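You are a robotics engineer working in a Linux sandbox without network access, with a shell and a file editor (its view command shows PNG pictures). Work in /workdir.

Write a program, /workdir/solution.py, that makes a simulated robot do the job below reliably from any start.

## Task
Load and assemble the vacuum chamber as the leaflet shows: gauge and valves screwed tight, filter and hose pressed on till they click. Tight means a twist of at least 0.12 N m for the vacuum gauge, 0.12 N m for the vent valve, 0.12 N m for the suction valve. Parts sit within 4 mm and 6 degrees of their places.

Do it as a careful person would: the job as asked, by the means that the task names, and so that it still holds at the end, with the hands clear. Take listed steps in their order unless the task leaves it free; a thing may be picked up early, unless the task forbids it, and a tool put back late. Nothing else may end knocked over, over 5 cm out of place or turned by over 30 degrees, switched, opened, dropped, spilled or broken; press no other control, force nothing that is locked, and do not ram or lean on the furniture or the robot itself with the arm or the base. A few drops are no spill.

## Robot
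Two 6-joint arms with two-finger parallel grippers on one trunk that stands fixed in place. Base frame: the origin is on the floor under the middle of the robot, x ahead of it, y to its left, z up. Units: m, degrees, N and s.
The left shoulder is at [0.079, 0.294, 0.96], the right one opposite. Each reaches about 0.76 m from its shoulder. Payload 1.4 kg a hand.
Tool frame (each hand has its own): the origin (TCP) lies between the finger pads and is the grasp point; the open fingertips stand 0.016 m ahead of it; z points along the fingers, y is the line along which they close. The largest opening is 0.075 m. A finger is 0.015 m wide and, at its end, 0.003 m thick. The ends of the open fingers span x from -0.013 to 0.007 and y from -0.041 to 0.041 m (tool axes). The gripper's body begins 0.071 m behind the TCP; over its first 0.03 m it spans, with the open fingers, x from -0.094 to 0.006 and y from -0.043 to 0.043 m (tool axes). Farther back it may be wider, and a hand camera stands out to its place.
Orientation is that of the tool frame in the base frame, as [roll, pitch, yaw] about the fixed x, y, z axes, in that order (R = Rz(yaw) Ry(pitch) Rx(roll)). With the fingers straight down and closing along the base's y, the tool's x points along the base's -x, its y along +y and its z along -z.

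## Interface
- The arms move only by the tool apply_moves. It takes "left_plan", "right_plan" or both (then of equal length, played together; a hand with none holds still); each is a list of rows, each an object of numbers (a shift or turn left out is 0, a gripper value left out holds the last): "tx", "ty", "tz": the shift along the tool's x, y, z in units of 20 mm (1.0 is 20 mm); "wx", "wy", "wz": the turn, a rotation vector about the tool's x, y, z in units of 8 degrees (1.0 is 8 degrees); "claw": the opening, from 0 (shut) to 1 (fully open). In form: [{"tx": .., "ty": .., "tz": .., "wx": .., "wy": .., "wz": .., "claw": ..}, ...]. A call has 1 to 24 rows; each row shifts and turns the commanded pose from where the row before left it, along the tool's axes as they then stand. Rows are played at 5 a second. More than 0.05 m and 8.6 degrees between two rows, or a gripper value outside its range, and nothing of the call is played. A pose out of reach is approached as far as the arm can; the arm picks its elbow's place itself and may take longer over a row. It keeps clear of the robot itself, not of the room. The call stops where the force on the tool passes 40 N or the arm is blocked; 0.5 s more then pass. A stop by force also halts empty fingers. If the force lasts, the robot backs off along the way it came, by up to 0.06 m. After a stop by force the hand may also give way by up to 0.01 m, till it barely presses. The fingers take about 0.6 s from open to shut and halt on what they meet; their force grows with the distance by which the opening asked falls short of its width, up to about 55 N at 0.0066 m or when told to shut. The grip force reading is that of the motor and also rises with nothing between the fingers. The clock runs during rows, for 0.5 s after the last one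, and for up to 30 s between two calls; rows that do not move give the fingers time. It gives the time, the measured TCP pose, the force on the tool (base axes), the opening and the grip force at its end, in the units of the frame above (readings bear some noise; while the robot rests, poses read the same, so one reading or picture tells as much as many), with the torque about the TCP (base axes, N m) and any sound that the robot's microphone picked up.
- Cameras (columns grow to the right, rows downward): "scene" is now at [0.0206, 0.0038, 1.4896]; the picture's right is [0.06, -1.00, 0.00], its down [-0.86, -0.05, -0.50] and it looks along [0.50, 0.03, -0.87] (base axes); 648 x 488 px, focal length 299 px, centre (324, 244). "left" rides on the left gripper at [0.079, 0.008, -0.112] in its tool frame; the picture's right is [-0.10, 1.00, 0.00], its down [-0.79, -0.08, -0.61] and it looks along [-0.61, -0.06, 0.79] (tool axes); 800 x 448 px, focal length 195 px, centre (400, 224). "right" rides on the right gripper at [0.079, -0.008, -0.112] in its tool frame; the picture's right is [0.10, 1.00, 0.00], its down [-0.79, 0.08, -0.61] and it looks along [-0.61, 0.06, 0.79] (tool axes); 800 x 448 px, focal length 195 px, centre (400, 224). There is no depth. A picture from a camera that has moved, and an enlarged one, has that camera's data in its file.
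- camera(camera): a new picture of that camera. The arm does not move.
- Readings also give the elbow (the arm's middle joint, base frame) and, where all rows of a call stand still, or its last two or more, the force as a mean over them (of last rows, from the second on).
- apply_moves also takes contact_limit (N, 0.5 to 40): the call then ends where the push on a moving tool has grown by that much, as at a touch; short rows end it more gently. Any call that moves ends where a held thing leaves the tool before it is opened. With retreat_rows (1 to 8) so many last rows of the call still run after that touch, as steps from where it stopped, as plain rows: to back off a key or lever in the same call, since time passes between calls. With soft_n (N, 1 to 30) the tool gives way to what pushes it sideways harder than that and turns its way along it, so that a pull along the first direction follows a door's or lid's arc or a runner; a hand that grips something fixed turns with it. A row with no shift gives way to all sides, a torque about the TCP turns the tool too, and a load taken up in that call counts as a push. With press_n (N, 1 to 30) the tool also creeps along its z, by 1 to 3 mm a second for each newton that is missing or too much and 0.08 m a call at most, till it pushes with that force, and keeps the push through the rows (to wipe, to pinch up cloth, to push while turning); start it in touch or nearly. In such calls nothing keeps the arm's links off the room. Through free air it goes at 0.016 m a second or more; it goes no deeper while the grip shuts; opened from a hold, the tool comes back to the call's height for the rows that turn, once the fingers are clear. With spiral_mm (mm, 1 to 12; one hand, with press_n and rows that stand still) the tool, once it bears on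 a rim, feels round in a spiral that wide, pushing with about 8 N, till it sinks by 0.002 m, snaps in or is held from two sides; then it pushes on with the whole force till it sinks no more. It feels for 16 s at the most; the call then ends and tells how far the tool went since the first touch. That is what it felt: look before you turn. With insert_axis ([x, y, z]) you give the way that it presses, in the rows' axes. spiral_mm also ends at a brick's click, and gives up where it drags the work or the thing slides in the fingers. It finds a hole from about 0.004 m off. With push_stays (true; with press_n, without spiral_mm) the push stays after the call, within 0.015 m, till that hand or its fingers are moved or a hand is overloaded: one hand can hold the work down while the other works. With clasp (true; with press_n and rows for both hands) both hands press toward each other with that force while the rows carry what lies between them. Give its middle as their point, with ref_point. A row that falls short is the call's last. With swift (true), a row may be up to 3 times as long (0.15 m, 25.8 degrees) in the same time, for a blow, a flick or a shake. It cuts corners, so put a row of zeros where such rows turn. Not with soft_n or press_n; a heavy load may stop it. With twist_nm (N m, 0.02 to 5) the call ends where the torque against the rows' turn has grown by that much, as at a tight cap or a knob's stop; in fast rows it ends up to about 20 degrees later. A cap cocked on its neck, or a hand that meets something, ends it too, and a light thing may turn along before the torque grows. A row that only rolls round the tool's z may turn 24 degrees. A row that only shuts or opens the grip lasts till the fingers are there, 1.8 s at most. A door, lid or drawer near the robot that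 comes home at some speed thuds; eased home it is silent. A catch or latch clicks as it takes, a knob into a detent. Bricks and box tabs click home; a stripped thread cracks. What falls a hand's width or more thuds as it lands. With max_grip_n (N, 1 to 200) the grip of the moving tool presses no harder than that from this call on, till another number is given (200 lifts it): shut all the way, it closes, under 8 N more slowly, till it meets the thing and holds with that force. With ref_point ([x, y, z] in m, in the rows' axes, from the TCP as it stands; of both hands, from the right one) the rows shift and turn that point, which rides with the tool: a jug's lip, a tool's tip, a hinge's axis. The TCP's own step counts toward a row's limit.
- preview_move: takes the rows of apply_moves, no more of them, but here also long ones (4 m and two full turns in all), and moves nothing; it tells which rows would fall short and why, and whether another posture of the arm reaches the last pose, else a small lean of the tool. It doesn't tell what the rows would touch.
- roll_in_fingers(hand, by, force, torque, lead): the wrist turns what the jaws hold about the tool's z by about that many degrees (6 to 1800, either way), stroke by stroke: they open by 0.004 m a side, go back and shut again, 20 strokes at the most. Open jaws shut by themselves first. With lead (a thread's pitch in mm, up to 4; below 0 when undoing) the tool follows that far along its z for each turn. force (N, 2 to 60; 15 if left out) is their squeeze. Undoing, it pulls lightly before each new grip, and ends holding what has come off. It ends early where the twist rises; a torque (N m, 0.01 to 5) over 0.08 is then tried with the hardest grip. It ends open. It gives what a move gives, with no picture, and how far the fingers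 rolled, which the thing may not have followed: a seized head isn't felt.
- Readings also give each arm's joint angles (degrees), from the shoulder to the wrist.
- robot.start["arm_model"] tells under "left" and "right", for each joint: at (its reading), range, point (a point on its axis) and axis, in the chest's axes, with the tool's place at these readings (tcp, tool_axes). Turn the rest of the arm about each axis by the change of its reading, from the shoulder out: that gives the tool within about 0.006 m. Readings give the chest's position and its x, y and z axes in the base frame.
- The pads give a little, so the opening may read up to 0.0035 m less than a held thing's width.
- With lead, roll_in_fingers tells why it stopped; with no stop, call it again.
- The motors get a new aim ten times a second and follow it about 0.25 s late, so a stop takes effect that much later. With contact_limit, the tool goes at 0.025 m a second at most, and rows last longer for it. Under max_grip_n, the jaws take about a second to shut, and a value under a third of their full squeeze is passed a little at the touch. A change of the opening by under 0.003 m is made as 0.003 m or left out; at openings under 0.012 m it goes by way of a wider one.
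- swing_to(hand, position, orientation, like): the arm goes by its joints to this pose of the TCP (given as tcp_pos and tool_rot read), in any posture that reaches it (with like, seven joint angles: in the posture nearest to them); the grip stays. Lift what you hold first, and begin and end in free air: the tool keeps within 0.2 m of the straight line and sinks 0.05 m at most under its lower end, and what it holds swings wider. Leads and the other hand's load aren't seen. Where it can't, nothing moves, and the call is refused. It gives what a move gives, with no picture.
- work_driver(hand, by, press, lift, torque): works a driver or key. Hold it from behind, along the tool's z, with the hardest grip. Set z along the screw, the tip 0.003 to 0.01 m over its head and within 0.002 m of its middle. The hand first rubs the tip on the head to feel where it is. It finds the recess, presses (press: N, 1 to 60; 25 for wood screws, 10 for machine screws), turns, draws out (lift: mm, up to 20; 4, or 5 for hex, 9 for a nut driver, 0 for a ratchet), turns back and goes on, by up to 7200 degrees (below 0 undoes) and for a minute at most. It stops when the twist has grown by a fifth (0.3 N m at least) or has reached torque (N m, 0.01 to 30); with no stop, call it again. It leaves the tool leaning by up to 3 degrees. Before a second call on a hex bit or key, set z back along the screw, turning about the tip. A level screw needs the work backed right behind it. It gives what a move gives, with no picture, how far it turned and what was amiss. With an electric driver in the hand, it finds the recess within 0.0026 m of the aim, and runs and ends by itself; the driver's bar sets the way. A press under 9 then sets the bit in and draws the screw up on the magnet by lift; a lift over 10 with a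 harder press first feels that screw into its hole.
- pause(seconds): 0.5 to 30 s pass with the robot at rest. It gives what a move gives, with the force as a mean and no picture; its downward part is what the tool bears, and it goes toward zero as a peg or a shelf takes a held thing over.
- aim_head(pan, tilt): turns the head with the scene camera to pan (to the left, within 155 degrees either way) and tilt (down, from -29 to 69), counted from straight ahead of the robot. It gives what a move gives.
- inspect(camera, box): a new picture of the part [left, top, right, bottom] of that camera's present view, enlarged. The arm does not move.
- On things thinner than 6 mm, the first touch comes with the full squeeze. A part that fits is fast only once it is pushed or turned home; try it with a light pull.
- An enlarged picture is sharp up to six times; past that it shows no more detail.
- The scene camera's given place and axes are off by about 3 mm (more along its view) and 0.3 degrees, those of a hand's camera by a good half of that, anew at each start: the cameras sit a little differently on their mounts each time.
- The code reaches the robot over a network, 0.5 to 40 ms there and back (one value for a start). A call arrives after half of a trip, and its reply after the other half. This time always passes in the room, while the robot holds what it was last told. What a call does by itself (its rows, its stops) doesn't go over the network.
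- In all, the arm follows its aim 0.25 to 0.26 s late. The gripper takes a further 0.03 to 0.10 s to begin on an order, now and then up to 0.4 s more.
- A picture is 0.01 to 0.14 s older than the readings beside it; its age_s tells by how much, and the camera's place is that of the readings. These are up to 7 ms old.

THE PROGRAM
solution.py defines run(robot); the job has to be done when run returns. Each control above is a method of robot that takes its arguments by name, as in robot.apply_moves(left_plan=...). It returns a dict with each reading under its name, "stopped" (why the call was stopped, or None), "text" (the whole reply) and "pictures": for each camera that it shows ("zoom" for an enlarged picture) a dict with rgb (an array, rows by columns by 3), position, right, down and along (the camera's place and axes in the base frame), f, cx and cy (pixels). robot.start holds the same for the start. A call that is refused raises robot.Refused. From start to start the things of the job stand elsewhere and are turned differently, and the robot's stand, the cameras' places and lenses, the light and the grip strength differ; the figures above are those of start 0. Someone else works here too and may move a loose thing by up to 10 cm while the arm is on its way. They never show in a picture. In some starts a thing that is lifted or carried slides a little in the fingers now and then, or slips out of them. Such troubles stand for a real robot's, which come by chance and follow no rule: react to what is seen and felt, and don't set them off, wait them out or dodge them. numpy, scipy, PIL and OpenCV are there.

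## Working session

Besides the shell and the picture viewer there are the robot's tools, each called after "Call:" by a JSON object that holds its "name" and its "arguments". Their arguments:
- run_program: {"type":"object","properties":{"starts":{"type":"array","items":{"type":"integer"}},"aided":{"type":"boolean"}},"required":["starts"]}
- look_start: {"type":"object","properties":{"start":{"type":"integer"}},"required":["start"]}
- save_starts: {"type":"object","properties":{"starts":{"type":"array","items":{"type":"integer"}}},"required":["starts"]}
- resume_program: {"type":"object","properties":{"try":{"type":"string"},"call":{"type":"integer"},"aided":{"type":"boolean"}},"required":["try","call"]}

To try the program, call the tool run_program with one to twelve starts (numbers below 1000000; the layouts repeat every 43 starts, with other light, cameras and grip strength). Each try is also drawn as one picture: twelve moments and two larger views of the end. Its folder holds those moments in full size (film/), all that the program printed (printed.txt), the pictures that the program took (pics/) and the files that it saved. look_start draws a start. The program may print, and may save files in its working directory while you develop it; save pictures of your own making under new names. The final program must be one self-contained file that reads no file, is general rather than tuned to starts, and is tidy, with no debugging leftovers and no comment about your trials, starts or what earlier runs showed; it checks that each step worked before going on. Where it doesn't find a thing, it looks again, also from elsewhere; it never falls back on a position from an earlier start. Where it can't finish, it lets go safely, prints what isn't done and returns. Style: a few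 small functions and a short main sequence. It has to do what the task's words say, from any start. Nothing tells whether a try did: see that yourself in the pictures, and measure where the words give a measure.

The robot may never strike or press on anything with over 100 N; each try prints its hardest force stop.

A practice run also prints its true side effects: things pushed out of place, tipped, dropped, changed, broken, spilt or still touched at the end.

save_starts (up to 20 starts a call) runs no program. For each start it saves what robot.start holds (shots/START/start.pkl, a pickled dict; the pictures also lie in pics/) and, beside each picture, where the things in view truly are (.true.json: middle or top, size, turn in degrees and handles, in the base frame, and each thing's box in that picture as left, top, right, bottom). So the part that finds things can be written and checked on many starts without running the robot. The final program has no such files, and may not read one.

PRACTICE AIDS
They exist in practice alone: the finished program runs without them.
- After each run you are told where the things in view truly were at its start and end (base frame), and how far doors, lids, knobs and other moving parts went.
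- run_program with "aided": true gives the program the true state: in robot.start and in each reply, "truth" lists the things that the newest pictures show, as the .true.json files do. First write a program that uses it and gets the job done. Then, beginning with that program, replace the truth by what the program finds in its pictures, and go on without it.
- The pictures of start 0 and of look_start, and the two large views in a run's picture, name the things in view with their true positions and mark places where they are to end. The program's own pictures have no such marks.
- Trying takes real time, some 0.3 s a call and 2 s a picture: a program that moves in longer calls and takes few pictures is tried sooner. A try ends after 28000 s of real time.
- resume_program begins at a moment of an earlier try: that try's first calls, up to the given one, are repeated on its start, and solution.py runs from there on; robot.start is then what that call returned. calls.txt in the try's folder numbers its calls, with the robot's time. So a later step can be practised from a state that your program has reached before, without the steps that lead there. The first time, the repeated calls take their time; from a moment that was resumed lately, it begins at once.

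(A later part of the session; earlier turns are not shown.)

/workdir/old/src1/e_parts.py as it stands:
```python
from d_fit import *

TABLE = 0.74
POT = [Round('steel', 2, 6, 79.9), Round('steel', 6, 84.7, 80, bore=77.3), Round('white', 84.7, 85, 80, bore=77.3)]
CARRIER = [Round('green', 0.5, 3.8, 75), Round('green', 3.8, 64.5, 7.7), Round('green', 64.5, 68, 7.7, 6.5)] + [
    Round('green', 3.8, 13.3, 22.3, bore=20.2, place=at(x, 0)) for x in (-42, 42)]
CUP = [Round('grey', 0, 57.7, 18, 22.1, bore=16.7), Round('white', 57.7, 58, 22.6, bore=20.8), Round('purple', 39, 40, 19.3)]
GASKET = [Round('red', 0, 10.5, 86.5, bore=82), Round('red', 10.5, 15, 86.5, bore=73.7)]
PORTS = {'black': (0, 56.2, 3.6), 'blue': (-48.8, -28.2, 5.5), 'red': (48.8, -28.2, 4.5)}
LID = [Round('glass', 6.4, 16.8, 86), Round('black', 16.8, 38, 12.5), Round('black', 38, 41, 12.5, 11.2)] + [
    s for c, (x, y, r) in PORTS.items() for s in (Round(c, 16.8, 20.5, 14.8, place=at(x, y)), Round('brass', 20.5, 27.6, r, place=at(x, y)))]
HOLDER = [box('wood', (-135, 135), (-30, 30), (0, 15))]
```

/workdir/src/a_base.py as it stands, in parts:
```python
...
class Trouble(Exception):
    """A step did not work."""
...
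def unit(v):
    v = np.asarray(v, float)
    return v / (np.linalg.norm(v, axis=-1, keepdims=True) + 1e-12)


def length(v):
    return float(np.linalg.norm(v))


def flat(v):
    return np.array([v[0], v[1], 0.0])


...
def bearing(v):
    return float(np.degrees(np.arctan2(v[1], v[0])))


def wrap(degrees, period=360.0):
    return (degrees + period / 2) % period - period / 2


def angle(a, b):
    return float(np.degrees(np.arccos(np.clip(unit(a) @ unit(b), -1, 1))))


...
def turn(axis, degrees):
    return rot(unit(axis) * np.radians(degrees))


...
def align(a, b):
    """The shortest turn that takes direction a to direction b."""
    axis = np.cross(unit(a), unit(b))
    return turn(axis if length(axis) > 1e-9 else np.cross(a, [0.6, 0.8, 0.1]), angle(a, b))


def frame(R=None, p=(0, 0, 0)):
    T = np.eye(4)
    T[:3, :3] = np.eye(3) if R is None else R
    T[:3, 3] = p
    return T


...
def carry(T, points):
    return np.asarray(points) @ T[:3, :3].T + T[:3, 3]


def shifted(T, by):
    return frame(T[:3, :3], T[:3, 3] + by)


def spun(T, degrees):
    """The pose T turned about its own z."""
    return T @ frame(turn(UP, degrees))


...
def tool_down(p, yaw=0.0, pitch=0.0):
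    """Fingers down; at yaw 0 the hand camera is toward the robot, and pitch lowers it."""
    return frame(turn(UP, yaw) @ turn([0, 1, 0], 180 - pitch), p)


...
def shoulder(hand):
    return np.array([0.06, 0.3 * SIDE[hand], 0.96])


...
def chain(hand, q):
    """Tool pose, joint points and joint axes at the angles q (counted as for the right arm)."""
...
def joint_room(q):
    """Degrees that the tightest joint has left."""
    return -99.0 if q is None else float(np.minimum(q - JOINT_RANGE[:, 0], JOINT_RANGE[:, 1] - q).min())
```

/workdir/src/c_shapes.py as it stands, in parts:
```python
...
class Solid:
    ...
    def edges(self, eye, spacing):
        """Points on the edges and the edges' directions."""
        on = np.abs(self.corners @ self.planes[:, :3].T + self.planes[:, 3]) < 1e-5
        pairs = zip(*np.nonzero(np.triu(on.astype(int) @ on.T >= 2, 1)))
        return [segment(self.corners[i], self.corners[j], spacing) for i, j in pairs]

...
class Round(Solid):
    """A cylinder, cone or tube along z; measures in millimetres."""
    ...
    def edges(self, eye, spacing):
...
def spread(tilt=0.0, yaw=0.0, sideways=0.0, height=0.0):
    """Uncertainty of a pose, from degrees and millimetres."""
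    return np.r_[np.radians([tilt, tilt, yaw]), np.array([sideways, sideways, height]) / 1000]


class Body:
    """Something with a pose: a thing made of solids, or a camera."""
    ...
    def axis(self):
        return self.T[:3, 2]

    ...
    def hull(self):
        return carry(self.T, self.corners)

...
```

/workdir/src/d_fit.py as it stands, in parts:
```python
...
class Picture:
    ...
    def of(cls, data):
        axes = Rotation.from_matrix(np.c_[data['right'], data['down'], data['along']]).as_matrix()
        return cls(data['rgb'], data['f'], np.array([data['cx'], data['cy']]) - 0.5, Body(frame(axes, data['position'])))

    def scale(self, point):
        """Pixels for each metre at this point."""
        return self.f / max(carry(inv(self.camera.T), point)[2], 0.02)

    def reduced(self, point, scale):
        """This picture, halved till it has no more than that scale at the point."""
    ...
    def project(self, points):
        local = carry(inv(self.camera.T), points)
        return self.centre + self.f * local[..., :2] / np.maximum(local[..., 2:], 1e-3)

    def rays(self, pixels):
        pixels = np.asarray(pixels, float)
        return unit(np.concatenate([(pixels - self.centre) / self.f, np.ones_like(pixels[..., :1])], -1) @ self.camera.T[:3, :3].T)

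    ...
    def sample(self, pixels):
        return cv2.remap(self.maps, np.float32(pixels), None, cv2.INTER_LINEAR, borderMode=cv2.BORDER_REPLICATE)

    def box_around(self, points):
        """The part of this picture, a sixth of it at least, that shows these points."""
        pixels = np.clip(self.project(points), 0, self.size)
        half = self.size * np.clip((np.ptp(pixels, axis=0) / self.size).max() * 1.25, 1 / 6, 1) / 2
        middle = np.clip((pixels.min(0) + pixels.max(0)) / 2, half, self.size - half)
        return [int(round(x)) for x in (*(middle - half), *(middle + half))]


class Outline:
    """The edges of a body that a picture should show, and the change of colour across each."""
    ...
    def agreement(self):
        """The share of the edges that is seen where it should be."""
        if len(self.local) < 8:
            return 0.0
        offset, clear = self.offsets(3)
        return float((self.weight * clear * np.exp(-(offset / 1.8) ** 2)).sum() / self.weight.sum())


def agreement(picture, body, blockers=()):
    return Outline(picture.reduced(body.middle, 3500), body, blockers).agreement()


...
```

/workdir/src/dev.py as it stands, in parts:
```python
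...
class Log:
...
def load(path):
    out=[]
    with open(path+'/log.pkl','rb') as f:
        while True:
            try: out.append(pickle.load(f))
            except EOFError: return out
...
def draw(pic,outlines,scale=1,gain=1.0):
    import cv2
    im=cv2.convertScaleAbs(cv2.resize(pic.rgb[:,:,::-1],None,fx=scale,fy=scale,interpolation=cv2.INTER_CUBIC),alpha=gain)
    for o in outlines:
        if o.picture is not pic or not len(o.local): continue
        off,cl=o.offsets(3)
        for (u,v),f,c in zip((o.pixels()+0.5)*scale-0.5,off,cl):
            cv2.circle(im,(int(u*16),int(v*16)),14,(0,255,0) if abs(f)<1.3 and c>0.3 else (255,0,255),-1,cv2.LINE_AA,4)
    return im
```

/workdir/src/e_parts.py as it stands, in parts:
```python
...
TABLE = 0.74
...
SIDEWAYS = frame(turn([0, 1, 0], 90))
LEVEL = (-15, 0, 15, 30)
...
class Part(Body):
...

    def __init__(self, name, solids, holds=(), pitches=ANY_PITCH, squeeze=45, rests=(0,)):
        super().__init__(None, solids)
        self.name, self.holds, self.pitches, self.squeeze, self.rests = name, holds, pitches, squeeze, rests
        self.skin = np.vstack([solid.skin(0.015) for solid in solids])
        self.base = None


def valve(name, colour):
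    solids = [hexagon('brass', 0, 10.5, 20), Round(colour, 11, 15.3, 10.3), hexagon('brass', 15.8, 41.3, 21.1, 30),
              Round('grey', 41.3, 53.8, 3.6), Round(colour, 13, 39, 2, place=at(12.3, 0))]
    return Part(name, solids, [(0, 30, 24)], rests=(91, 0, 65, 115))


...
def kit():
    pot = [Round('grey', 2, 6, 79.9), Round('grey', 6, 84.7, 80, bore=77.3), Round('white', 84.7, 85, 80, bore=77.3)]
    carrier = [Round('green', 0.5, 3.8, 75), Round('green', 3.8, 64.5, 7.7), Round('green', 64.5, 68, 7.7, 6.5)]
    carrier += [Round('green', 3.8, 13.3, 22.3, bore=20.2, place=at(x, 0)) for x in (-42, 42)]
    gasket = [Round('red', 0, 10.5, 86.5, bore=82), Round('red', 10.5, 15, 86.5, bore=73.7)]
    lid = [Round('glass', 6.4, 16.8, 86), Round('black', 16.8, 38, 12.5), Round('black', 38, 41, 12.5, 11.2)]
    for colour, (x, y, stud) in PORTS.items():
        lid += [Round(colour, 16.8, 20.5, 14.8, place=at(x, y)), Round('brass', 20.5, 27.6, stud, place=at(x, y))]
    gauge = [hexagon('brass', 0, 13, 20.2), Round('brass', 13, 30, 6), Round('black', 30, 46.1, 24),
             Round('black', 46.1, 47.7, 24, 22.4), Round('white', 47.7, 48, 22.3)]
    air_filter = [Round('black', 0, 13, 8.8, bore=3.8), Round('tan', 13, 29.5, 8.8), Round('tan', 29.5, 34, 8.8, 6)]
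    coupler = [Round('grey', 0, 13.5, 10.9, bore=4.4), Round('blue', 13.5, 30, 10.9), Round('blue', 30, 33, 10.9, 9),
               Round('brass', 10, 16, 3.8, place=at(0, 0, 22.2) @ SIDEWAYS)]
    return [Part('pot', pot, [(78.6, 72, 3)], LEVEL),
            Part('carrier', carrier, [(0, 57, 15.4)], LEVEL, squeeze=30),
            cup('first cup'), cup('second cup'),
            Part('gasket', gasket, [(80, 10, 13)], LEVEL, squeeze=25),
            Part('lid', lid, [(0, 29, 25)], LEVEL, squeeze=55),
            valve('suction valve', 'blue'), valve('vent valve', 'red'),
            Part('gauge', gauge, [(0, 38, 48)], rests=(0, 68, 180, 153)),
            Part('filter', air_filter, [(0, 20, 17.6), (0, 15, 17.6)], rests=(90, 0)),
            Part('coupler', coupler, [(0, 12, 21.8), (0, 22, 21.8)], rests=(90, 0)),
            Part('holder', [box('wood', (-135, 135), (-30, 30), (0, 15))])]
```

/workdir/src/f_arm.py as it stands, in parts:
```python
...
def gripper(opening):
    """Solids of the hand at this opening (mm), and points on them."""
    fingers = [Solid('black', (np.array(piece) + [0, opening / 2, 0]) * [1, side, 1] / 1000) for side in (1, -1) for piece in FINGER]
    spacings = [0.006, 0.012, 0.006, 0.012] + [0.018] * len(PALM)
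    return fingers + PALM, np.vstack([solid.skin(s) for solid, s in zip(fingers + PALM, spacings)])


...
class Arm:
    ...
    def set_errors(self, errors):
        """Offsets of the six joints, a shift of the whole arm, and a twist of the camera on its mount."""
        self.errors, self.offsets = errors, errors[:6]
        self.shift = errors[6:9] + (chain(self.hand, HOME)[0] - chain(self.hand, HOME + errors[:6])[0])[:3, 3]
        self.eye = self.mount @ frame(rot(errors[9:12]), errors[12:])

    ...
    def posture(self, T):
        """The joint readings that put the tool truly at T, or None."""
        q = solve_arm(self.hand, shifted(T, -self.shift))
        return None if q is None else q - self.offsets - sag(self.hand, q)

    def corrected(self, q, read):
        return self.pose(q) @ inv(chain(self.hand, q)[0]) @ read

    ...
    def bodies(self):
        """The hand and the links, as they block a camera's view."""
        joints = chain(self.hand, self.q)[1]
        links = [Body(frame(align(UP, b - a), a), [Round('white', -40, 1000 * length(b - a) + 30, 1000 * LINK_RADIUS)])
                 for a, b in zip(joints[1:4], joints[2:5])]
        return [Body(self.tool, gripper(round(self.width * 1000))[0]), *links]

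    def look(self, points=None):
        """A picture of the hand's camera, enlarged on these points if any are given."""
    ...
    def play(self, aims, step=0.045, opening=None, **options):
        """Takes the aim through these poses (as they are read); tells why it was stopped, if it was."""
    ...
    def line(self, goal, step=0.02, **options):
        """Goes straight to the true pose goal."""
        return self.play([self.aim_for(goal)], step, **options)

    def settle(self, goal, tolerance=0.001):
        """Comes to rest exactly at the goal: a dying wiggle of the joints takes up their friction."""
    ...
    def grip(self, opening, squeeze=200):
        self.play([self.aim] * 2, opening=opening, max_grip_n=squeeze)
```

```bash
cd /workdir; cat > src/g_plan.py <<'EOF'
# ---------------------------------------------------------------- the workplace, and ways through it

HOVER = 0.04
PARKED = np.array([65, 0, 100, 65, 90, 0.0])


class Bench:
    """The robot, and what it knows of its workplace."""

    def __init__(self, robot):
        self.robot, self.scene = robot, None
        self.arms = [Arm(robot, hand) for hand in SIDE]
        self.parts = {part.name: part for part in kit()}
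        self.table = Body(frame(p=TABLE * UP), [box('grey', (150, 1000), (-900, 900), (-100, 0))])
        self.trunk = Body(np.eye(4), [box('grey', (-300, 165), (-425, 425), (850, 900)), box('black', (-100, 50), (-60, 60), (900, 1500))])
        self.clutter = {}

    def known(self, *without):
        return [part for part in self.parts.values() if part.T is not None and part not in without]

    def obstacles(self, *without):
        return [self.table, self.trunk, *self.clutter.values(), *self.known(*without)]

    def blockers(self):
        return [*self.known(), *(body for arm in self.arms for body in arm.bodies())]

    def glance(self, points):
        """A picture of the head's camera, enlarged on these points."""
        picture = Picture.of(self.robot.inspect(camera='scene', box=self.scene.box_around(points))['pictures']['zoom'])
        picture.camera = Body(self.scene.camera.T)
        return picture


def clearance(points, radii, obstacles, least=0.04):
    """The least gap between these balls and the obstacles, if it is under least."""
    for body in obstacles:
        near = np.linalg.norm(points - body.middle, axis=1) - radii < body.radius + least
        if near.any():
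            least = min(least, (body.distance(points[near]) - radii[near]).min())
    return least


def arm_balls(arm, q, T, opening):
    """Balls that stand for the forearm, the wrist and the hand; the fingertips may come nearer to things than the rest."""
    joints, points = chain(arm.hand, q)[1], gripper(round(opening * 1000))[1]
    links = np.vstack([np.linspace(joints[2], joints[3], 7), np.linspace(joints[3], joints[4], 3)])
    radii = np.interp(points[:, 2], [-0.1, -0.04, 0.01], [0.008, 0.003, -0.002])
    return np.vstack([links, carry(T, points)]), np.r_[np.full(len(links), LINK_RADIUS), radii]


def strain(arm, T):
    """How near the arm comes to its limits at the pose T and over it; infinite if it can't get there."""
    postures = [arm.posture(T), arm.posture(shifted(T, HOVER * UP))]
    room = min(map(joint_room, postures))
    return np.inf if room < 3 else max(0, 1 - room / 15) + max(0, 1 - postures[1][2] / 45) + (angle(T[:3, 2], -UP) / 70) ** 2


def crowding(arm, T, opening, obstacles):
    """How near the arm comes to things at the pose T; infinite if it would touch them."""
    free = clearance(*arm_balls(arm, arm.posture(T), T, opening), obstacles, 0.008)
    return np.inf if free < 0.0025 else 1 - free / 0.008


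class Grasp:
    """A way to hold a part: the tool's pose in the part's frame, and how wide the fingers come and go."""

    def __init__(self, arm, part, pose, width, opening, cost):
        self.arm, self.part, self.pose, self.width, self.opening, self.cost = arm, part, pose, width, opening, cost


def grasps(bench, part, arms, wanted=lambda T: True):
    """The ways to take a part as it lies, the best first."""
    found, obstacles = [], bench.obstacles()
    lowest = part.hull[:, 2].min()
    sunk = TABLE - lowest if lowest < TABLE + 0.005 else 0
    level = bearing(part.T[2, :3]) if abs(part.axis[2]) < 0.98 else 0
    for spin, pitch, (out, height, width) in product(range(0, 360, 15), part.pitches, part.holds):
        deep = spun(np.eye(4), level + spin) @ tool_down([0, out / 1000, height / 1000], 0, pitch)
        T = shifted(part.T, sunk * UP) @ deep
        if angle(T[:3, 2], -UP) > 56 or abs(T[2, 1]) > 0.3 or not wanted(T):
            continue
        for arm in arms:
            effort = strain(arm, T) + 2 * abs(T[2, 1])
            for back, extra in product((0, 4, 7, 9, 10.5, 12), (24, 12)) if effort < np.inf else ():
                pose, opening = deep @ at(0, 0, -back), min(width + extra, 75) / 1000
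                if carry(T, np.array([[6, 0, 16 - back], [-8, 0, 16 - back]]) / 1000)[:, 2].min() < TABLE + 0.0007:
                    continue
                cost = effort + back / 10 + 0.3 * (extra < 20) + crowding(arm, T @ at(0, 0, -back), opening, obstacles)
                if cost < np.inf and not part.pinched(pose, width):
                    found.append(Grasp(arm, part, pose, width / 1000, opening, cost))
                    break
    return sorted(found, key=lambda grasp: grasp.cost)


def best_move(bench, options, goals):
    """The grasp and the goal (one of these poses of the part) that go best together, or None."""
    best, least = None, np.inf
    for grasp in options:
        obstacles = bench.obstacles(grasp.part)
        efforts = [(grasp.cost + strain(grasp.arm, goal @ grasp.pose) + extra, goal) for goal, extra in goals if grasp.cost < least]
        for effort, goal in sorted(efforts, key=lambda pair: pair[0]):
            if effort < least:
                cost = effort + crowding(grasp.arm, goal @ grasp.pose, grasp.width + 0.009, obstacles)
                best, least = ((grasp, goal), cost) if cost < least else (best, least)
    return best


def lifted(arm, T, height, upright):
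    """A posture with the tool at that height, drawn in and leaning out as far as that needs."""
    outward = unit(flat(T[:3, 3] - shoulder(arm.hand)))
    for k in range(25):
        R = turn(np.cross(outward, UP), 0 if upright else 2.5 * k) @ T[:3, :3]
        q = arm.posture(frame(R, flat(T[:3, 3]) + height * UP - outward * k * (0.006 if upright else 0.002)))
        if joint_room(q) > 1.5:
            return q


def route(arm, stations, upright):
    """Postures, a row apart, on the way through these; a load that has to stay upright is kept so."""
    path = []
    for a, b in zip(stations, stations[1:]):
        distance, degrees = gap(arm.pose(a), arm.pose(b))
        n = int(max(distance / 0.036, degrees / 7.5, np.abs(b - a).max() / 7.5)) + 1
        path += list(np.linspace(a, b, n + 1)[1:])
    if upright:
        poses = [arm.pose(q) for q in path]
        path = [arm.posture(frame(align((T @ arm.held)[:3, 2], UP) @ T[:3, :3], T[:3, 3])) for T in poses]
    return path if min(map(joint_room, path)) > 0.5 else None


def way_free(arm, q, opening, obstacles):
    T = arm.pose(q)
    points, radii = arm_balls(arm, q, T, opening)
    if arm.load:
        points, radii = np.vstack([points, carry(T @ arm.held, arm.load.skin)]), np.r_[radii, np.zeros(len(arm.load.skin))]
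    return clearance(points, radii, obstacles)


def travel(bench, arm, goal, opening=None):
    """Takes the tool to the goal, over whatever stands in the way."""
    start, end = arm.posture(arm.tool), arm.posture(goal)
    if start is None or joint_room(end) < 0.5:
        raise Trouble(f'a pose is out of the {arm.hand} arm\'s reach')
    obstacles, wide = bench.obstacles(arm.load), max(arm.width, opening or 0)
    upright = bool(arm.load) and arm.load.pitches is LEVEL
    ends = [(arm.pose(q)[:3, 3], way_free(arm, q, wide, obstacles)) for q in (start, end)]
    best, shortfall = None, np.inf
    for rise in (None, 0, 0.03, 0.06, 0.09, 0.12, 0.16, 0.2):
        over = [] if rise is None else [lifted(arm, T, max(p[2] for p, _ in ends) + rise, upright) for T in (arm.tool, goal)]
        path = None if any(q is None for q in over) else route(arm, [start, *over, end], upright)
        if path:
            needs = [min(0.03, *(free + 0.25 * length(arm.pose(q)[:3, 3] - p) - 0.004 for p, free in ends)) for q in path]
            lack = max(need - way_free(arm, q, wide, obstacles) for q, need in zip(path, needs))
            best, shortfall = (path, lack) if lack < shortfall else (best, shortfall)
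        if shortfall <= 0:
            break
    if shortfall > 0.02:
        raise Trouble(f'the {arm.hand} arm finds no free way')
    stopped = arm.play([chain(arm.hand, q)[0] for q in best], opening=opening)
    if stopped:
        raise Trouble(f'the {arm.hand} arm was stopped: {stopped}')


def park(bench, *arms):
    for arm in arms or bench.arms:
        goal = arm.pose(PARKED * [SIDE[arm.hand], 1, 1, 1, 1, 1])
        if gap(arm.tool, goal)[0] > 0.03:
            travel(bench, arm, goal)
EOF
python - <<'EOF'
s=open('/workdir/src/e_parts.py').read()
s=s.replace('''squeeze=45, rests=(0,)):''','''squeeze=45, rests=(0,), spins=(0,), spare=None):''')
s=s.replace('''        self.base = None
''','''        self.spins, self.spare, self.base = spins, spare, None

    def pinched(self, pose, width):
        """Whether fingers at this pose in the part's frame would shut on a piece that has to be spared."""
        return self.spare is not None and self.spare.distance(carry(pose, gripper(round(width))[1])).min() < 0.002
''')
s=s.replace("rests=(91, 0, 65, 115))","rests=(91, 0, 65, 115), spins=range(0, 360, 15))")
s=s.replace("LEVEL, squeeze=30)","LEVEL, squeeze=30, spins=range(0, 180, 6))")
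s=s.replace("LEVEL, squeeze=55)","LEVEL, squeeze=55, spins=range(0, 360, 6))")
s=s.replace("rests=(0, 68, 180, 153))","rests=(0, 68, 180, 153), spins=range(0, 60, 15))")
s=s.replace("[(0, 12, 21.8), (0, 22, 21.8)], rests=(90, 0))","[(0, z, 21.8) for z in (5, 10, 22)], rests=(90, 0), spins=range(0, 360, 15),\n                 spare=Round('blue', 10, 45, 4.5, place=at(0, 0, 22.2) @ SIDEWAYS))")
s=s.replace("(0, 15))])]","(0, 15))], spins=range(0, 180, 3))]")
open('/workdir/src/e_parts.py','w').write(s)
EOF
cat > src/h_find.py <<'EOF'
# ---------------------------------------------------------------- finding the parts

def likeness(maps):
    """For each colour, how much each pixel looks like it (0 to 1)."""
    grey = (np.abs(maps[..., 1:]) < 0.25).all(-1)
    maps = maps - (np.median(maps[grey], axis=0) if grey.any() else 0)
    return {name: np.float32(np.exp(-0.5 * (((maps - mean) / width) ** 2).sum(-1)))
            for name, (mean, width) in COLOURS.items() if width}


def paint(picture, part, T, origin, pitch, size):
    """Which colour the part would show in each cell of a grid over the picture."""
    names, labels = list(COLOURS), np.zeros((size, size), np.uint8)
    for solid in sorted(part.solids, key=lambda s: -length(carry(T, s.corners.mean(0)) - picture.camera.p) * (s.corners.max() < 0.05) - (s.corners.max() >= 0.05) * 9):
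        cells = (picture.project(carry(T, solid.corners)) - origin) / pitch
        cv2.fillConvexPoly(labels, cv2.convexHull(np.int32(cells * 16)), names.index(solid.colour), shift=4)
    return labels


def match(picture, part, centre, turns, reach):
    """Score and pose of the best match of the part's colours within reach of centre, among these orientations."""
    cell = part.radius / 30
    picture = picture.reduced(centre, 2 / cell)
    half, wide = 38, 38 + int(reach / cell)
    middle, pitch = picture.project(centre), cell * picture.scale(centre)
    like = likeness(picture.sample(middle + pitch * np.stack(np.meshgrid(*[np.arange(-wide, wide + 1)] * 2), -1)))
    colours = {solid.colour for solid in part.solids} & set(like)
    best = -np.inf, None
    for R in turns:
        labels = paint(picture, part, frame(R, centre - R @ part.pivot), middle - half * pitch, pitch, 2 * half + 1)
        scores = sum(cv2.matchTemplate(like[c] - 0.25, np.float32(labels == list(COLOURS).index(c)), cv2.TM_CCORR) for c in colours)
        _, score, _, place = cv2.minMaxLoc(scores)
        if score > best[0]:
            point = picture.camera.p + picture.rays(middle + pitch * (np.array(place) + half - wide)) * length(centre - picture.camera.p)
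            best = score, frame(R, point - R @ part.pivot)
    return best


def resting_turns(part):
    """The orientations in which a part may lie."""
    spins = part.spins[::4] if len(part.spins) > 4 else [0]
    return [turn(UP, yaw) @ turn([0, 1, 0], tilt) @ turn(UP, spin)
            for tilt in part.rests for yaw in (range(0, 360, 12) if tilt % 180 else [0]) for spin in spins]


def spin_to_fit(picture, part, blockers=(), within=180):
    """Turns a part about its axis to where its edges agree best with the picture."""
    start, small = part.T, picture.reduced(part.middle, 60 / part.radius)

    def score(spin):
        part.T = spun(start, spin)
        return Outline(small, part, blockers).agreement()
    part.T = spun(start, max([s for s in part.spins if abs(wrap(s, len(part.spins) * part.spins.step)) <= within], key=score))


def put_down(picture, part, height):
    """Slides a part along the line of sight till its lowest point is at that height."""
    sight = part.middle - picture.camera.p
    part.T = shifted(part.T, sight * (height - part.hull[:, 2].min()) / sight[2])


def doubt_of(part, sideways=5, height=3):
    level = part.rests == (0,)
    return spread(0.5 if level else 12, 12 if len(part.spins) > 1 or not level else 0, sideways, height)


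def find(bench, part):
    """Finds a part in the head's camera."""
    centre, yaw = bench.hint(part)
    part.T = frame(turn(UP, yaw), centre - part.pivot)
    picture = bench.glance(centre + 0.7 * part.radius * np.array(list(product((-1, 1), repeat=3))))
    if part.rests != (0,):
        part.T = match(picture, part, centre, resting_turns(part), 0.01)[1]
        fit([picture], [part], {part: doubt_of(part)}, reaches=(3, 1.5))
        spin_to_fit(picture, part) if len(part.spins) > 1 else None
    else:
        part.T[2, 3] = TABLE
    fit([picture], [part], {part: doubt_of(part, 5, 2)}, bench.blockers())
    return picture


def survey(bench):
    """Finds everything on the bench."""
    bench.robot.aim_head(pan=0, tilt=60)
    bench.scene = Picture.of(bench.robot.camera(camera='scene')['pictures']['scene'])
    big = [part for part in bench.parts.values() if part.rests == (0,)]
    pictures = [find(bench, part) for part in big]
    for part, picture in zip(big, pictures):
        put_down(picture, part, TABLE + part.corners[:, 2].min())
        part.T, picture.camera = frame(turn(UP, bearing(part.T[:3, 0])), part.p), bench.scene.camera
    doubts = {bench.scene.camera: spread(0.3, 0.3, 3, 5), **{part: doubt_of(part, 5, 0) * [0, 0, 1, 1, 1, 0] for part in big}}
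    fit(pictures, big, doubts, reaches=(2.5, 1.2))
    for part in bench.parts.values():
        if part not in big:
            find(bench, part)


def wrist_guess(arm, picture, parts, blockers):
    """Offsets of the wrist's joints that bring the parts' outlines near to the picture's edges."""
    outlines = [Outline(picture, part, blockers) for part in parts]
    points, normals, contrast = [np.vstack(x)[::3] for x in zip(*((o.points(), o.normals(), unit(o.contrast)) for o in outlines))]
    coarse = picture.reduced(points.mean(0), picture.scale(points.mean(0)) / 3)

    def score(offsets):
        arm.set_errors(np.r_[0, 0, 0, offsets, np.zeros(9)])
        picture.camera.T = arm.tool @ arm.eye
        pixels = coarse.project(points)[None]
        return np.tanh(3 * ((coarse.sample(pixels + 0.6 * normals) - coarse.sample(pixels - 0.6 * normals))[0] * contrast).sum(1)).sum()
    score(max(product(np.arange(-6, 6.1, 1.2), repeat=3), key=score))


def calibrate(bench, arm):
    """Learns the arm's errors from how its camera sees the large parts."""
    parts, sightings, side = [part for part in bench.known() if part.rests == (0,)], [], -SIDE[arm.hand]

    def misfit(errors):
        arm.set_errors(errors * ERROR_SPREAD)
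        misses = [errors]
        for q, read, points, seen in sightings:
            local = carry(inv(arm.corrected(q, read) @ arm.eye), points)
            misses.append(np.cross(local, unit(seen)).ravel() / 0.001 * (6 / len(points)) ** 0.5)
        return np.concatenate(misses)

    for x, y, yaw, pitch in ((0.42, 0.14, 25, 15), (0.42, 0.1, 95, 5), (0.45, 0.08, 35, 40), (0.42, 0.16, -50, 5)):
        travel(bench, arm, tool_down([x, -side * y, TABLE + 0.18], side * yaw, pitch))
        picture, hand = arm.look(), arm.bodies()[:1]
        if not sightings:
            wrist_guess(arm, picture, parts, [*hand, *parts])
        fit([picture], parts, {picture.camera: spread(1, 1, 5, 5)}, arm.bodies()[:1], (10, 5, 2.5))
        outlines = [o for o in (Outline(picture, part, [*hand, *parts]) for part in parts) if o.agreement() > 0.4]
        if len(outlines) > 1:
            points = np.vstack([o.points()[::8] for o in outlines])
            sightings.append((arm.q, arm.read, points, carry(inv(picture.camera.T), points)))
            misfit(least_squares(misfit, arm.errors / ERROR_SPREAD, diff_step=1e-3, x_scale=1.0).x)
    if len(sightings) < 2:
        raise Trouble(f'the {arm.hand} camera does not see the parts')
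    park(bench, arm)
EOF
cat > src/i_job.py <<'EOF'
# ---------------------------------------------------------------- taking and placing

def inspect_part(bench, arm, part):
    """Measures a lying part with the hand's camera."""
    picture, blockers = arm.look(part.middle + (part.hull - part.middle) * (1 + 0.012 / part.radius)), bench.blockers()
    before = part.T
    fit([picture], [part], {part: doubt_of(part)}, blockers, (8, 4, 2))
    if len(part.spins) > 1 and part.rests != (0,):
        spin_to_fit(picture, part, blockers)
    fit([picture], [part], {part: doubt_of(part, 3)}, blockers, (2, 1, 0.5))
    if agreement(picture, part, blockers) < 0.35:
        part.T = before
        raise Trouble(f'the {part.name} is not where it was')


def hover_over(part, grasp):
    """The tool's pose over a grasp, with the fingertips clear of the part."""
    T = part.T @ grasp.pose
    return shifted(T, UP * max(0.025, part.hull[:, 2].max() + 0.026 - T[2, 3]))


def take(bench, part, plan):
    """Picks a part up by the grasp that plan chooses from those on offer; gives the goal that goes with it."""
    grasp, goal = plan(grasps(bench, part, bench.arms))
    arm = grasp.arm
    park(bench, *(other for other in bench.arms if other is not arm))
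    for _ in range(3):
        over = hover_over(part, grasp)
        travel(bench, arm, over, grasp.opening)
        inspect_part(bench, arm, part)
        grasp, goal = plan(grasps(bench, part, [arm], lambda T: gap(T, over)[1] < 20) or grasps(bench, part, [arm]))
        distance, degrees = gap(hover_over(part, grasp), over)
        if distance < 0.015 and degrees < 12:
            break
    arm.settle(hover_over(part, grasp), 0.0015)
    arm.line(shifted(part.T @ grasp.pose, -0.002 * UP), 0.012, opening=grasp.opening)
    arm.grip(0, part.squeeze)
    arm.load, arm.held = part, inv(arm.tool) @ part.T
    arm.line(shifted(arm.tool, HOVER * UP), 0.012)
    if abs(arm.width - grasp.width + 0.002) > 0.005:
        let_go(arm, grasp.opening)
        raise Trouble(f'the fingers missed the {part.name}')
    return arm, goal


def let_go(arm, opening):
    if arm.load:
        arm.load.T, arm.load = arm.tool @ arm.held, None
    arm.grip(opening)


def measure(bench, arm, bases):
    """Measures the part in the hand and the parts that it goes on."""
    part = arm.load
    part.T = arm.tool @ arm.held
    blockers = bench.blockers()
    close = arm.look(part.hull)
    fit([close], [part], {part: spread(5, 8 if len(part.spins) > 1 else 0, 3, 3)}, blockers, (6, 3, 1.5))
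    if len(part.spins) > 1 and part.rests != (0,):
        spin_to_fit(close, part, blockers, 45)
    fit([close], [part], {part: spread(3, 5 if len(part.spins) > 1 else 0, 2, 2)}, blockers, (2, 1, 0.5))
    arm.held = inv(arm.tool) @ part.T
    wide = arm.look(np.vstack([base.hull for base in bases]))
    fit([wide], bases, {base: doubt_of(base, 3, 2) for base in bases}, blockers, (5, 2.5, 1.2))
    return agreement(close, part, blockers), agreement(wide, bases[0], blockers)


def line_up(bench, arm, bases, place, heights, tolerance):
    """Brings the part in the hand exactly over its place, a function of the bases' poses."""
    part = arm.load
    travel(bench, arm, shifted(place(), heights[0] * UP) @ inv(arm.held))
    for k in range(5):
        measure(bench, arm, bases)
        off = length(flat(part.p - place()[:3, 3]))
        if k >= len(heights) - 1 and off < tolerance and angle(part.axis, UP) < 1.5:
            return
        arm.settle(shifted(place(), heights[min(k + 1, len(heights) - 1)] * UP) @ inv(arm.held))


def seat(bench, part, bases, offset, clear, keyed=False):
    """Sets a part into its place, offset from the first of the bases."""
    def place(turned):
        return frame(turn(UP, bearing(turned[:3, 0])), carry(bases[0].T, offset[:3, 3]))
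    goals = [(spun(bases[0].T @ offset, spin), 0) for spin in keyed or range(0, 360, 15)]
    arm, goal = take(bench, part, lambda options: best_move(bench, options, goals))
    line_up(bench, arm, bases, lambda: place(goal), [clear + 0.035, clear + 0.01], 0.0012)
    arm.line(shifted(place(goal), -0.005 * UP) @ inv(arm.held), 0.008)
    print(part.name, 'short by', (arm.tool @ arm.held)[:3, 3] - place(goal)[:3, 3], arm.force)
    let_go(arm, arm.width + 0.011)
    arm.line(shifted(arm.tool, (clear + 0.02) * UP), 0.015)
    part.T, part.base = place(goal), bases[0]
EOF
cat > build.py <<'EOF'
import sys,glob
core='\n\n'.join(open(f).read().rstrip('\n')+'\n' for f in sorted(glob.glob('/workdir/src/[a-z]_*.py')))
open('/workdir/core.py','w').write(core)
tail=''.join('\n\n'+open('/workdir/'+f).read() for f in sys.argv[1:])
open('/workdir/solution.py','w').write(core+tail)
EOF
cat > hooks.py <<'EOF'
import sys, time, os, traceback; sys.path.insert(0,'/workdir/src')
import dev
LOG=None; R=None
def say(*a):
    global LOG
    if LOG is None: LOG=open('out.txt','a')
    print('[%d]'%R.n,*a,file=LOG,flush=True)
def mm(v): return (np.asarray(v)*1000).round(1)
_agreement=agreement; _fit=fit
NF=[0]
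def fit(pictures,bodies,doubts,blockers=(),reaches=(5,2.5,1.2,0.6)):
    before=[b.T for b in doubts]; O=_fit(pictures,bodies,doubts,blockers,reaches)
    if len(pictures)<3 and reaches[-1]<=2.5 and not (len(reaches)==3 and reaches[-1] in (2,1.5)):
      for p in pictures:
        os_=[Outline(p,b,[*blockers,*bodies]) for b in bodies]; NF[0]+=1
        name='f%03d_%03d_%s.jpg'%(R.n,NF[0],getattr(bodies[0],'name','x').replace(' ','_')); cv2.imwrite(name,dev.draw(p,os_,gain=min(2.5,110/np.median(p.rgb))),[1,80])
        say('   fit',name,[round(_agreement(p,b,[*blockers,*bodies]),2) for b in bodies],[(mm(b.p-T[:3,3]).tolist(),round(float(gap(b.T,T)[1]),1)) for b,T in zip(doubts,before)])
    return O
def traced(name):
    f=globals()[name]
    def g(*a,**k):
        t=time.process_time(); say('>',name,*[getattr(x,'name',getattr(x,'hand','')) for x in a if hasattr(x,'name') or hasattr(x,'hand')])
        try: return f(*a,**k)
        except Trouble as e: say('  TROUBLE in',name,e); raise
        finally:
            if time.process_time()-t>3: say('<',name,'cpu %.1f'%(time.process_time()-t))
    globals()[name]=g
TRUE={'pot':'chamber pot','carrier':'cup carrier','first cup':'silicone cup','second cup':'silicone cup','gasket':'rim gasket','lid':'chamber lid','gauge':'vacuum gauge','filter':'air filter','coupler':'hose coupler','holder':'fittings holder'}
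def truth(bench,name,fresh=True):
    T=bench.robot.camera(camera='scene')['truth'] if fresh or not hasattr(bench,'truths') else bench.truths; bench.truths=T
    L=[t for t in T if t['name']==TRUE.get(name,name)]
    return L[name=='second cup'] if len(L)>(name=='second cup') else None
def hint(bench,part):
    t=truth(bench,part.name,False); return np.array(t['centre']),t['yaw']
Bench.hint=hint
def tell(bench,*names):
    truth(bench,'pot')
    for n in names:
        t=truth(bench,n,False); p=bench.parts[n]
        say('TRUTH',n,t and (t['centre'],t['yaw'],t['tilt']),'est',p.middle.round(4),round(bearing(p.T[:3,0])),round(angle(p.axis,UP)))
def start(robot):
    global R
    R=dev.Log(robot); return R
EOF
python - <<'EOF'
s=open('/workdir/src/dev.py').read()
s=s.replace("im=cv2.convertScaleAbs(cv2.resize(pic.rgb[:,:,::-1],","im=cv2.convertScaleAbs(cv2.resize(np.ascontiguousarray(pic.rgb[:,:,::-1]),")
open('/workdir/src/dev.py','w').write(s)
EOF
cat > x1.py <<'EOF'
for n in ('take','travel','line_up','measure','seat','calibrate','survey','grasps','best_move'): traced(n)
def run(robot):
    bench=Bench(start(robot)); P=bench.parts
    park(bench); survey(bench); tell(bench,*P)
    for arm in bench.arms:
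        calibrate(bench,arm); say(arm.hand,arm.errors[:6].round(2),mm(arm.errors[6:9]),np.degrees(arm.errors[9:12]).round(2),mm(arm.errors[12:]))
    pot=P['pot']
    try:
        seat(bench,P['carrier'],[pot],at(0,0,6),0.08,keyed=(0,180)); park(bench); tell(bench,'pot','carrier')
        for n,x in (('first cup',42),('second cup',-42)):
            c=P['carrier']; x=42 if (n=='first cup')==(c.T[1,0]*(P['first cup'].p[1]-P['second cup'].p[1])>0) else -42
            seat(bench,P[n],[c,pot],at(x,0,3.8),0.076); park(bench); tell(bench,'pot','carrier',n)
        seat(bench,P['gasket'],[pot],at(0,0,74.5),0.011); park(bench); tell(bench,'pot','gasket')
        seat(bench,P['lid'],[P['gasket'],pot],at(0,0,8.6),0.008,keyed=(bearing(pot.T[:3,0])-bearing(P['gasket'].T[:3,0]),)); park(bench); tell(bench,'pot','gasket','lid')
    except Exception: say(traceback.format_exc()); print(traceback.format_exc()[-600:])
    import pickle; pickle.dump(({n:p.T for n,p in P.items()},[a.errors for a in bench.arms],bench.scene.camera.T),open('state.pkl','wb'))
EOF
python build.py hooks.py x1.py; python -c "import solution"
```

```text
(no output)
```

Call:
{"name": "run_program", "arguments": {"starts": [4], "aided": true}}

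```text
start 4: the program crashed; ended at 7 s after 11 calls; force stops 0; side effects: none; picture: runs/010_start4/film.png
truly, at the start (base frame, m): chamber pot middle [0.382, 0.069, 0.782], turned -90.0 degrees; cup carrier middle [0.328, 0.263, 0.774], turned -79.0 degrees; silicone cup middle [0.277, 0.427, 0.769], turned -133.0 degrees; silicone cup middle [0.254, 0.037, 0.769], turned 107.0 degrees; rim gasket middle [0.524, 0.311, 0.747], turned -89.0 degrees; chamber lid middle [0.362, -0.164, 0.76], turned -93.0 degrees; vacuum gauge middle [0.56, -0.333, 0.764], turned 44.0 degrees; vent valve middle [0.586, -0.044, 0.75], turned -18.0 degrees; suction valve middle [0.598, -0.14, 0.75], turned 50.0 degrees; air filter middle [0.584, -0.205, 0.749], turned 95.0 degrees; hose coupler middle [0.405, 0.435, 0.763], turned -90.0 degrees; fittings holder middle [0.507, -0.174, 0.752], turned -88.0 degrees; vacuum hose middle [0.649, 0.395, 0.754]
truly, at the end (base frame, m): chamber pot middle [0.382, 0.069, 0.782], turned -90.0 degrees; cup carrier middle [0.328, 0.263, 0.774], turned -79.0 degrees; silicone cup middle [0.277, 0.427, 0.769], turned -133.0 degrees; silicone cup middle [0.254, 0.037, 0.769], turned 107.0 degrees; rim gasket middle [0.524, 0.311, 0.747], turned -89.0 degrees; chamber lid middle [0.362, -0.164, 0.76], turned -93.0 degrees; vacuum gauge middle [0.56, -0.333, 0.764], turned 44.0 degrees; vent valve middle [0.586, -0.044, 0.75], turned -18.0 degrees; suction valve middle [0.598, -0.14, 0.75], turned 50.0 degrees; air filter middle [0.584, -0.205, 0.749], turned 95.0 degrees; hose coupler middle [0.405, 0.435, 0.763], turned -90.0 degrees; glue bottle middle [-0.05, -0.87, 0.987], turned -80.0 degrees
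Traceback (most recent call last):
  File "solution.py", line 1113, in run
    park(bench); survey(bench); tell(bench,*P)
                 ~~~~~~^^^^^^^
  File "solution.py", line 1087, in g
    try: return f(*a,**k)
                ~^^^^^^^^
  File "solution.py", line 919, in survey
    pictures = [find(bench, part) for part in big]
                ~~~~^^^^^^^^^^^^^
  File "solution.py", line 901, in find
    centre, yaw = bench.hint(part)
                  ~~~~~~~~~~^^^^^^
  File "solution.py", line 1098, in hint
    t=truth(bench,part.name,False); return np.array(t['centre']),t['yaw']
                                                    ~^^^^^^^^^^
TypeError: 'NoneType' object is not subscriptable
```

```bash
cd /workdir; python - <<'EOF'
s=open('hooks.py').read()
s=s.replace("    L=[t for t in T if t['name']==TRUE.get(name,name)]\n","    L=[t for t in T if t['name']==TRUE.get(name,name)] or ([] if fresh or name!='holder' else [t for t in bench.robot.start['truth'] if t['name']==TRUE.get(name,name)])\n")
open('hooks.py','w').write(s)
EOF
python build.py hooks.py x1.py; cat runs/010_start4/out.txt; python - <<'EOF'
import sys; sys.path.insert(0,'/workdir/src')
from dev import *
L=load('/workdir/runs/010_start4')
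for e in L: print(e['n'],e['call'],[t['name'][:8] for t in e['reply'].get('truth',[])])
EOF
```

```text
[0] > travel left
[1] > travel right
[2] > survey
[6]    fit f006_001_pot.jpg [0.54] [([-3.1, -0.1, -2.6], 0.4)]
[7]    fit f007_002_carrier.jpg [0.67] [([-3.1, -0.2, -2.2], 0.4)]
[8]    fit f008_003_first_cup.jpg [0.75] [([-4.7, -2.9, 0.4], 0.2)]
[9]    fit f009_004_second_cup.jpg [0.65] [([-2.4, 0.1, 1.9], 0.3)]
[10]    fit f010_005_gasket.jpg [0.77] [([-6.1, -1.0, 0.5], 0.4)]
[11]    fit f011_006_lid.jpg [0.65] [([-0.2, 0.0, -2.0], 0.8)]
0 start ['chamber ', 'cup carr', 'silicone', 'silicone', 'rim gask', 'chamber ', 'vacuum g', 'vent val', 'suction ', 'air filt', 'hose cou', 'fittings', 'vacuum h']
1 apply_moves ['chamber ', 'cup carr', 'silicone', 'silicone', 'rim gask', 'chamber ', 'vacuum g', 'vent val', 'suction ', 'air filt', 'hose cou', 'fittings']
2 apply_moves ['chamber ', 'cup carr', 'silicone', 'silicone', 'rim gask', 'chamber ', 'vacuum g', 'vent val', 'suction ', 'air filt', 'hose cou']
3 aim_head ['chamber ', 'cup carr', 'silicone', 'silicone', 'rim gask', 'chamber ', 'vacuum g', 'vent val', 'suction ', 'air filt', 'hose cou']
4 camera ['chamber ', 'cup carr', 'silicone', 'silicone', 'rim gask', 'chamber ', 'vacuum g', 'vent val', 'suction ', 'air filt', 'hose cou']
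5 camera ['chamber ', 'cup carr', 'silicone', 'silicone', 'rim gask', 'chamber ', 'vacuum g', 'vent val', 'suction ', 'air filt', 'hose cou']
6 inspect ['chamber ', 'cup carr', 'silicone', 'silicone', 'rim gask', 'chamber ', 'vacuum g', 'vent val', 'suction ', 'air filt', 'hose cou']
7 inspect ['chamber ', 'cup carr', 'silicone', 'silicone', 'rim gask', 'chamber ', 'vacuum g', 'vent val', 'suction ', 'air filt', 'hose cou']
8 inspect ['chamber ', 'cup carr', 'silicone', 'silicone', 'rim gask', 'chamber ', 'vacuum g', 'vent val', 'suction ', 'air filt', 'hose cou']
9 inspect ['chamber ', 'cup carr', 'silicone', 'silicone', 'rim gask', 'chamber ', 'vacuum g', 'vent val', 'suction ', 'air filt', 'hose cou']
10 inspect ['chamber ', 'cup carr', 'silicone', 'silicone', 'rim gask', 'chamber ', 'vacuum g', 'vent val', 'suction ', 'air filt', 'hose cou']
11 inspect ['chamber ', 'cup carr', 'silicone', 'silicone', 'rim gask', 'chamber ', 'vacuum g', 'vent val', 'suction ', 'air filt', 'hose cou']
```

Call:
{"name": "run_program", "arguments": {"starts": [4], "aided": true}}

```text
start 4: the program ran to its end; ended at 63 s after 46 calls; force stops 0; side effects: none; picture: runs/011_start4/film.png
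truly, at the start (base frame, m): chamber pot middle [0.382, 0.069, 0.782], turned -90.0 degrees; cup carrier middle [0.328, 0.263, 0.774], turned -79.0 degrees; silicone cup middle [0.277, 0.427, 0.769], turned -133.0 degrees; silicone cup middle [0.254, 0.037, 0.769], turned 107.0 degrees; rim gasket middle [0.524, 0.311, 0.747], turned -89.0 degrees; chamber lid middle [0.362, -0.164, 0.76], turned -93.0 degrees; vacuum gauge middle [0.56, -0.333, 0.764], turned 44.0 degrees; vent valve middle [0.586, -0.044, 0.75], turned -18.0 degrees; suction valve middle [0.598, -0.14, 0.75], turned 50.0 degrees; air filter middle [0.584, -0.205, 0.749], turned 95.0 degrees; hose coupler middle [0.405, 0.435, 0.763], turned -90.0 degrees; fittings holder middle [0.507, -0.174, 0.752], turned -88.0 degrees; vacuum hose middle [0.649, 0.395, 0.754]
truly, at the end (base frame, m): chamber pot middle [0.382, 0.069, 0.782], turned -90.0 degrees; cup carrier middle [0.331, 0.264, 0.774], turned -78.0 degrees; silicone cup middle [0.277, 0.427, 0.769], turned -133.0 degrees; silicone cup middle [0.254, 0.037, 0.769], turned 107.0 degrees; rim gasket middle [0.524, 0.311, 0.747], turned -89.0 degrees; chamber lid middle [0.362, -0.164, 0.76], turned -93.0 degrees; vacuum gauge middle [0.56, -0.333, 0.764], turned 44.0 degrees; vent valve middle [0.586, -0.044, 0.75], turned -18.0 degrees; suction valve middle [0.598, -0.14, 0.75], turned 50.0 degrees; air filter middle [0.584, -0.205, 0.749], turned 95.0 degrees; hose coupler middle [0.405, 0.435, 0.763], turned -90.0 degrees; vacuum hose middle [0.649, 0.395, 0.754]; glue bottle middle [-0.05, -0.87, 0.987], turned -80.0 degrees; vacuum pump middle [0.755, 0.269, 0.809], turned -90.0 degrees
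1087, in g
    try: return f(*a,**k)
                ~^^^^^^^^
  File "solution.py", line 1042, in line_up
    travel(bench, arm, shifted(place(), heights[0] * UP) @ inv(arm.held))
    ~~~~~~^^^^^^^^^^^^^^^^^^^^^^^^^^^^^^^^^^^^^^^^^^^^^^^^^^^^^^^^^^^^^^^
  File "solution.py", line 1087, in g
    try: return f(*a,**k)
                ~^^^^^^^^
  File "solution.py", line 823, in travel
    raise Trouble(f'the {arm.hand} arm was stopped: {stopped}')
<run_path>.Trouble: the left arm was stopped: stopped in row 5 (left hand): the held thing left the tool; the commanded pose is now the measured one
```

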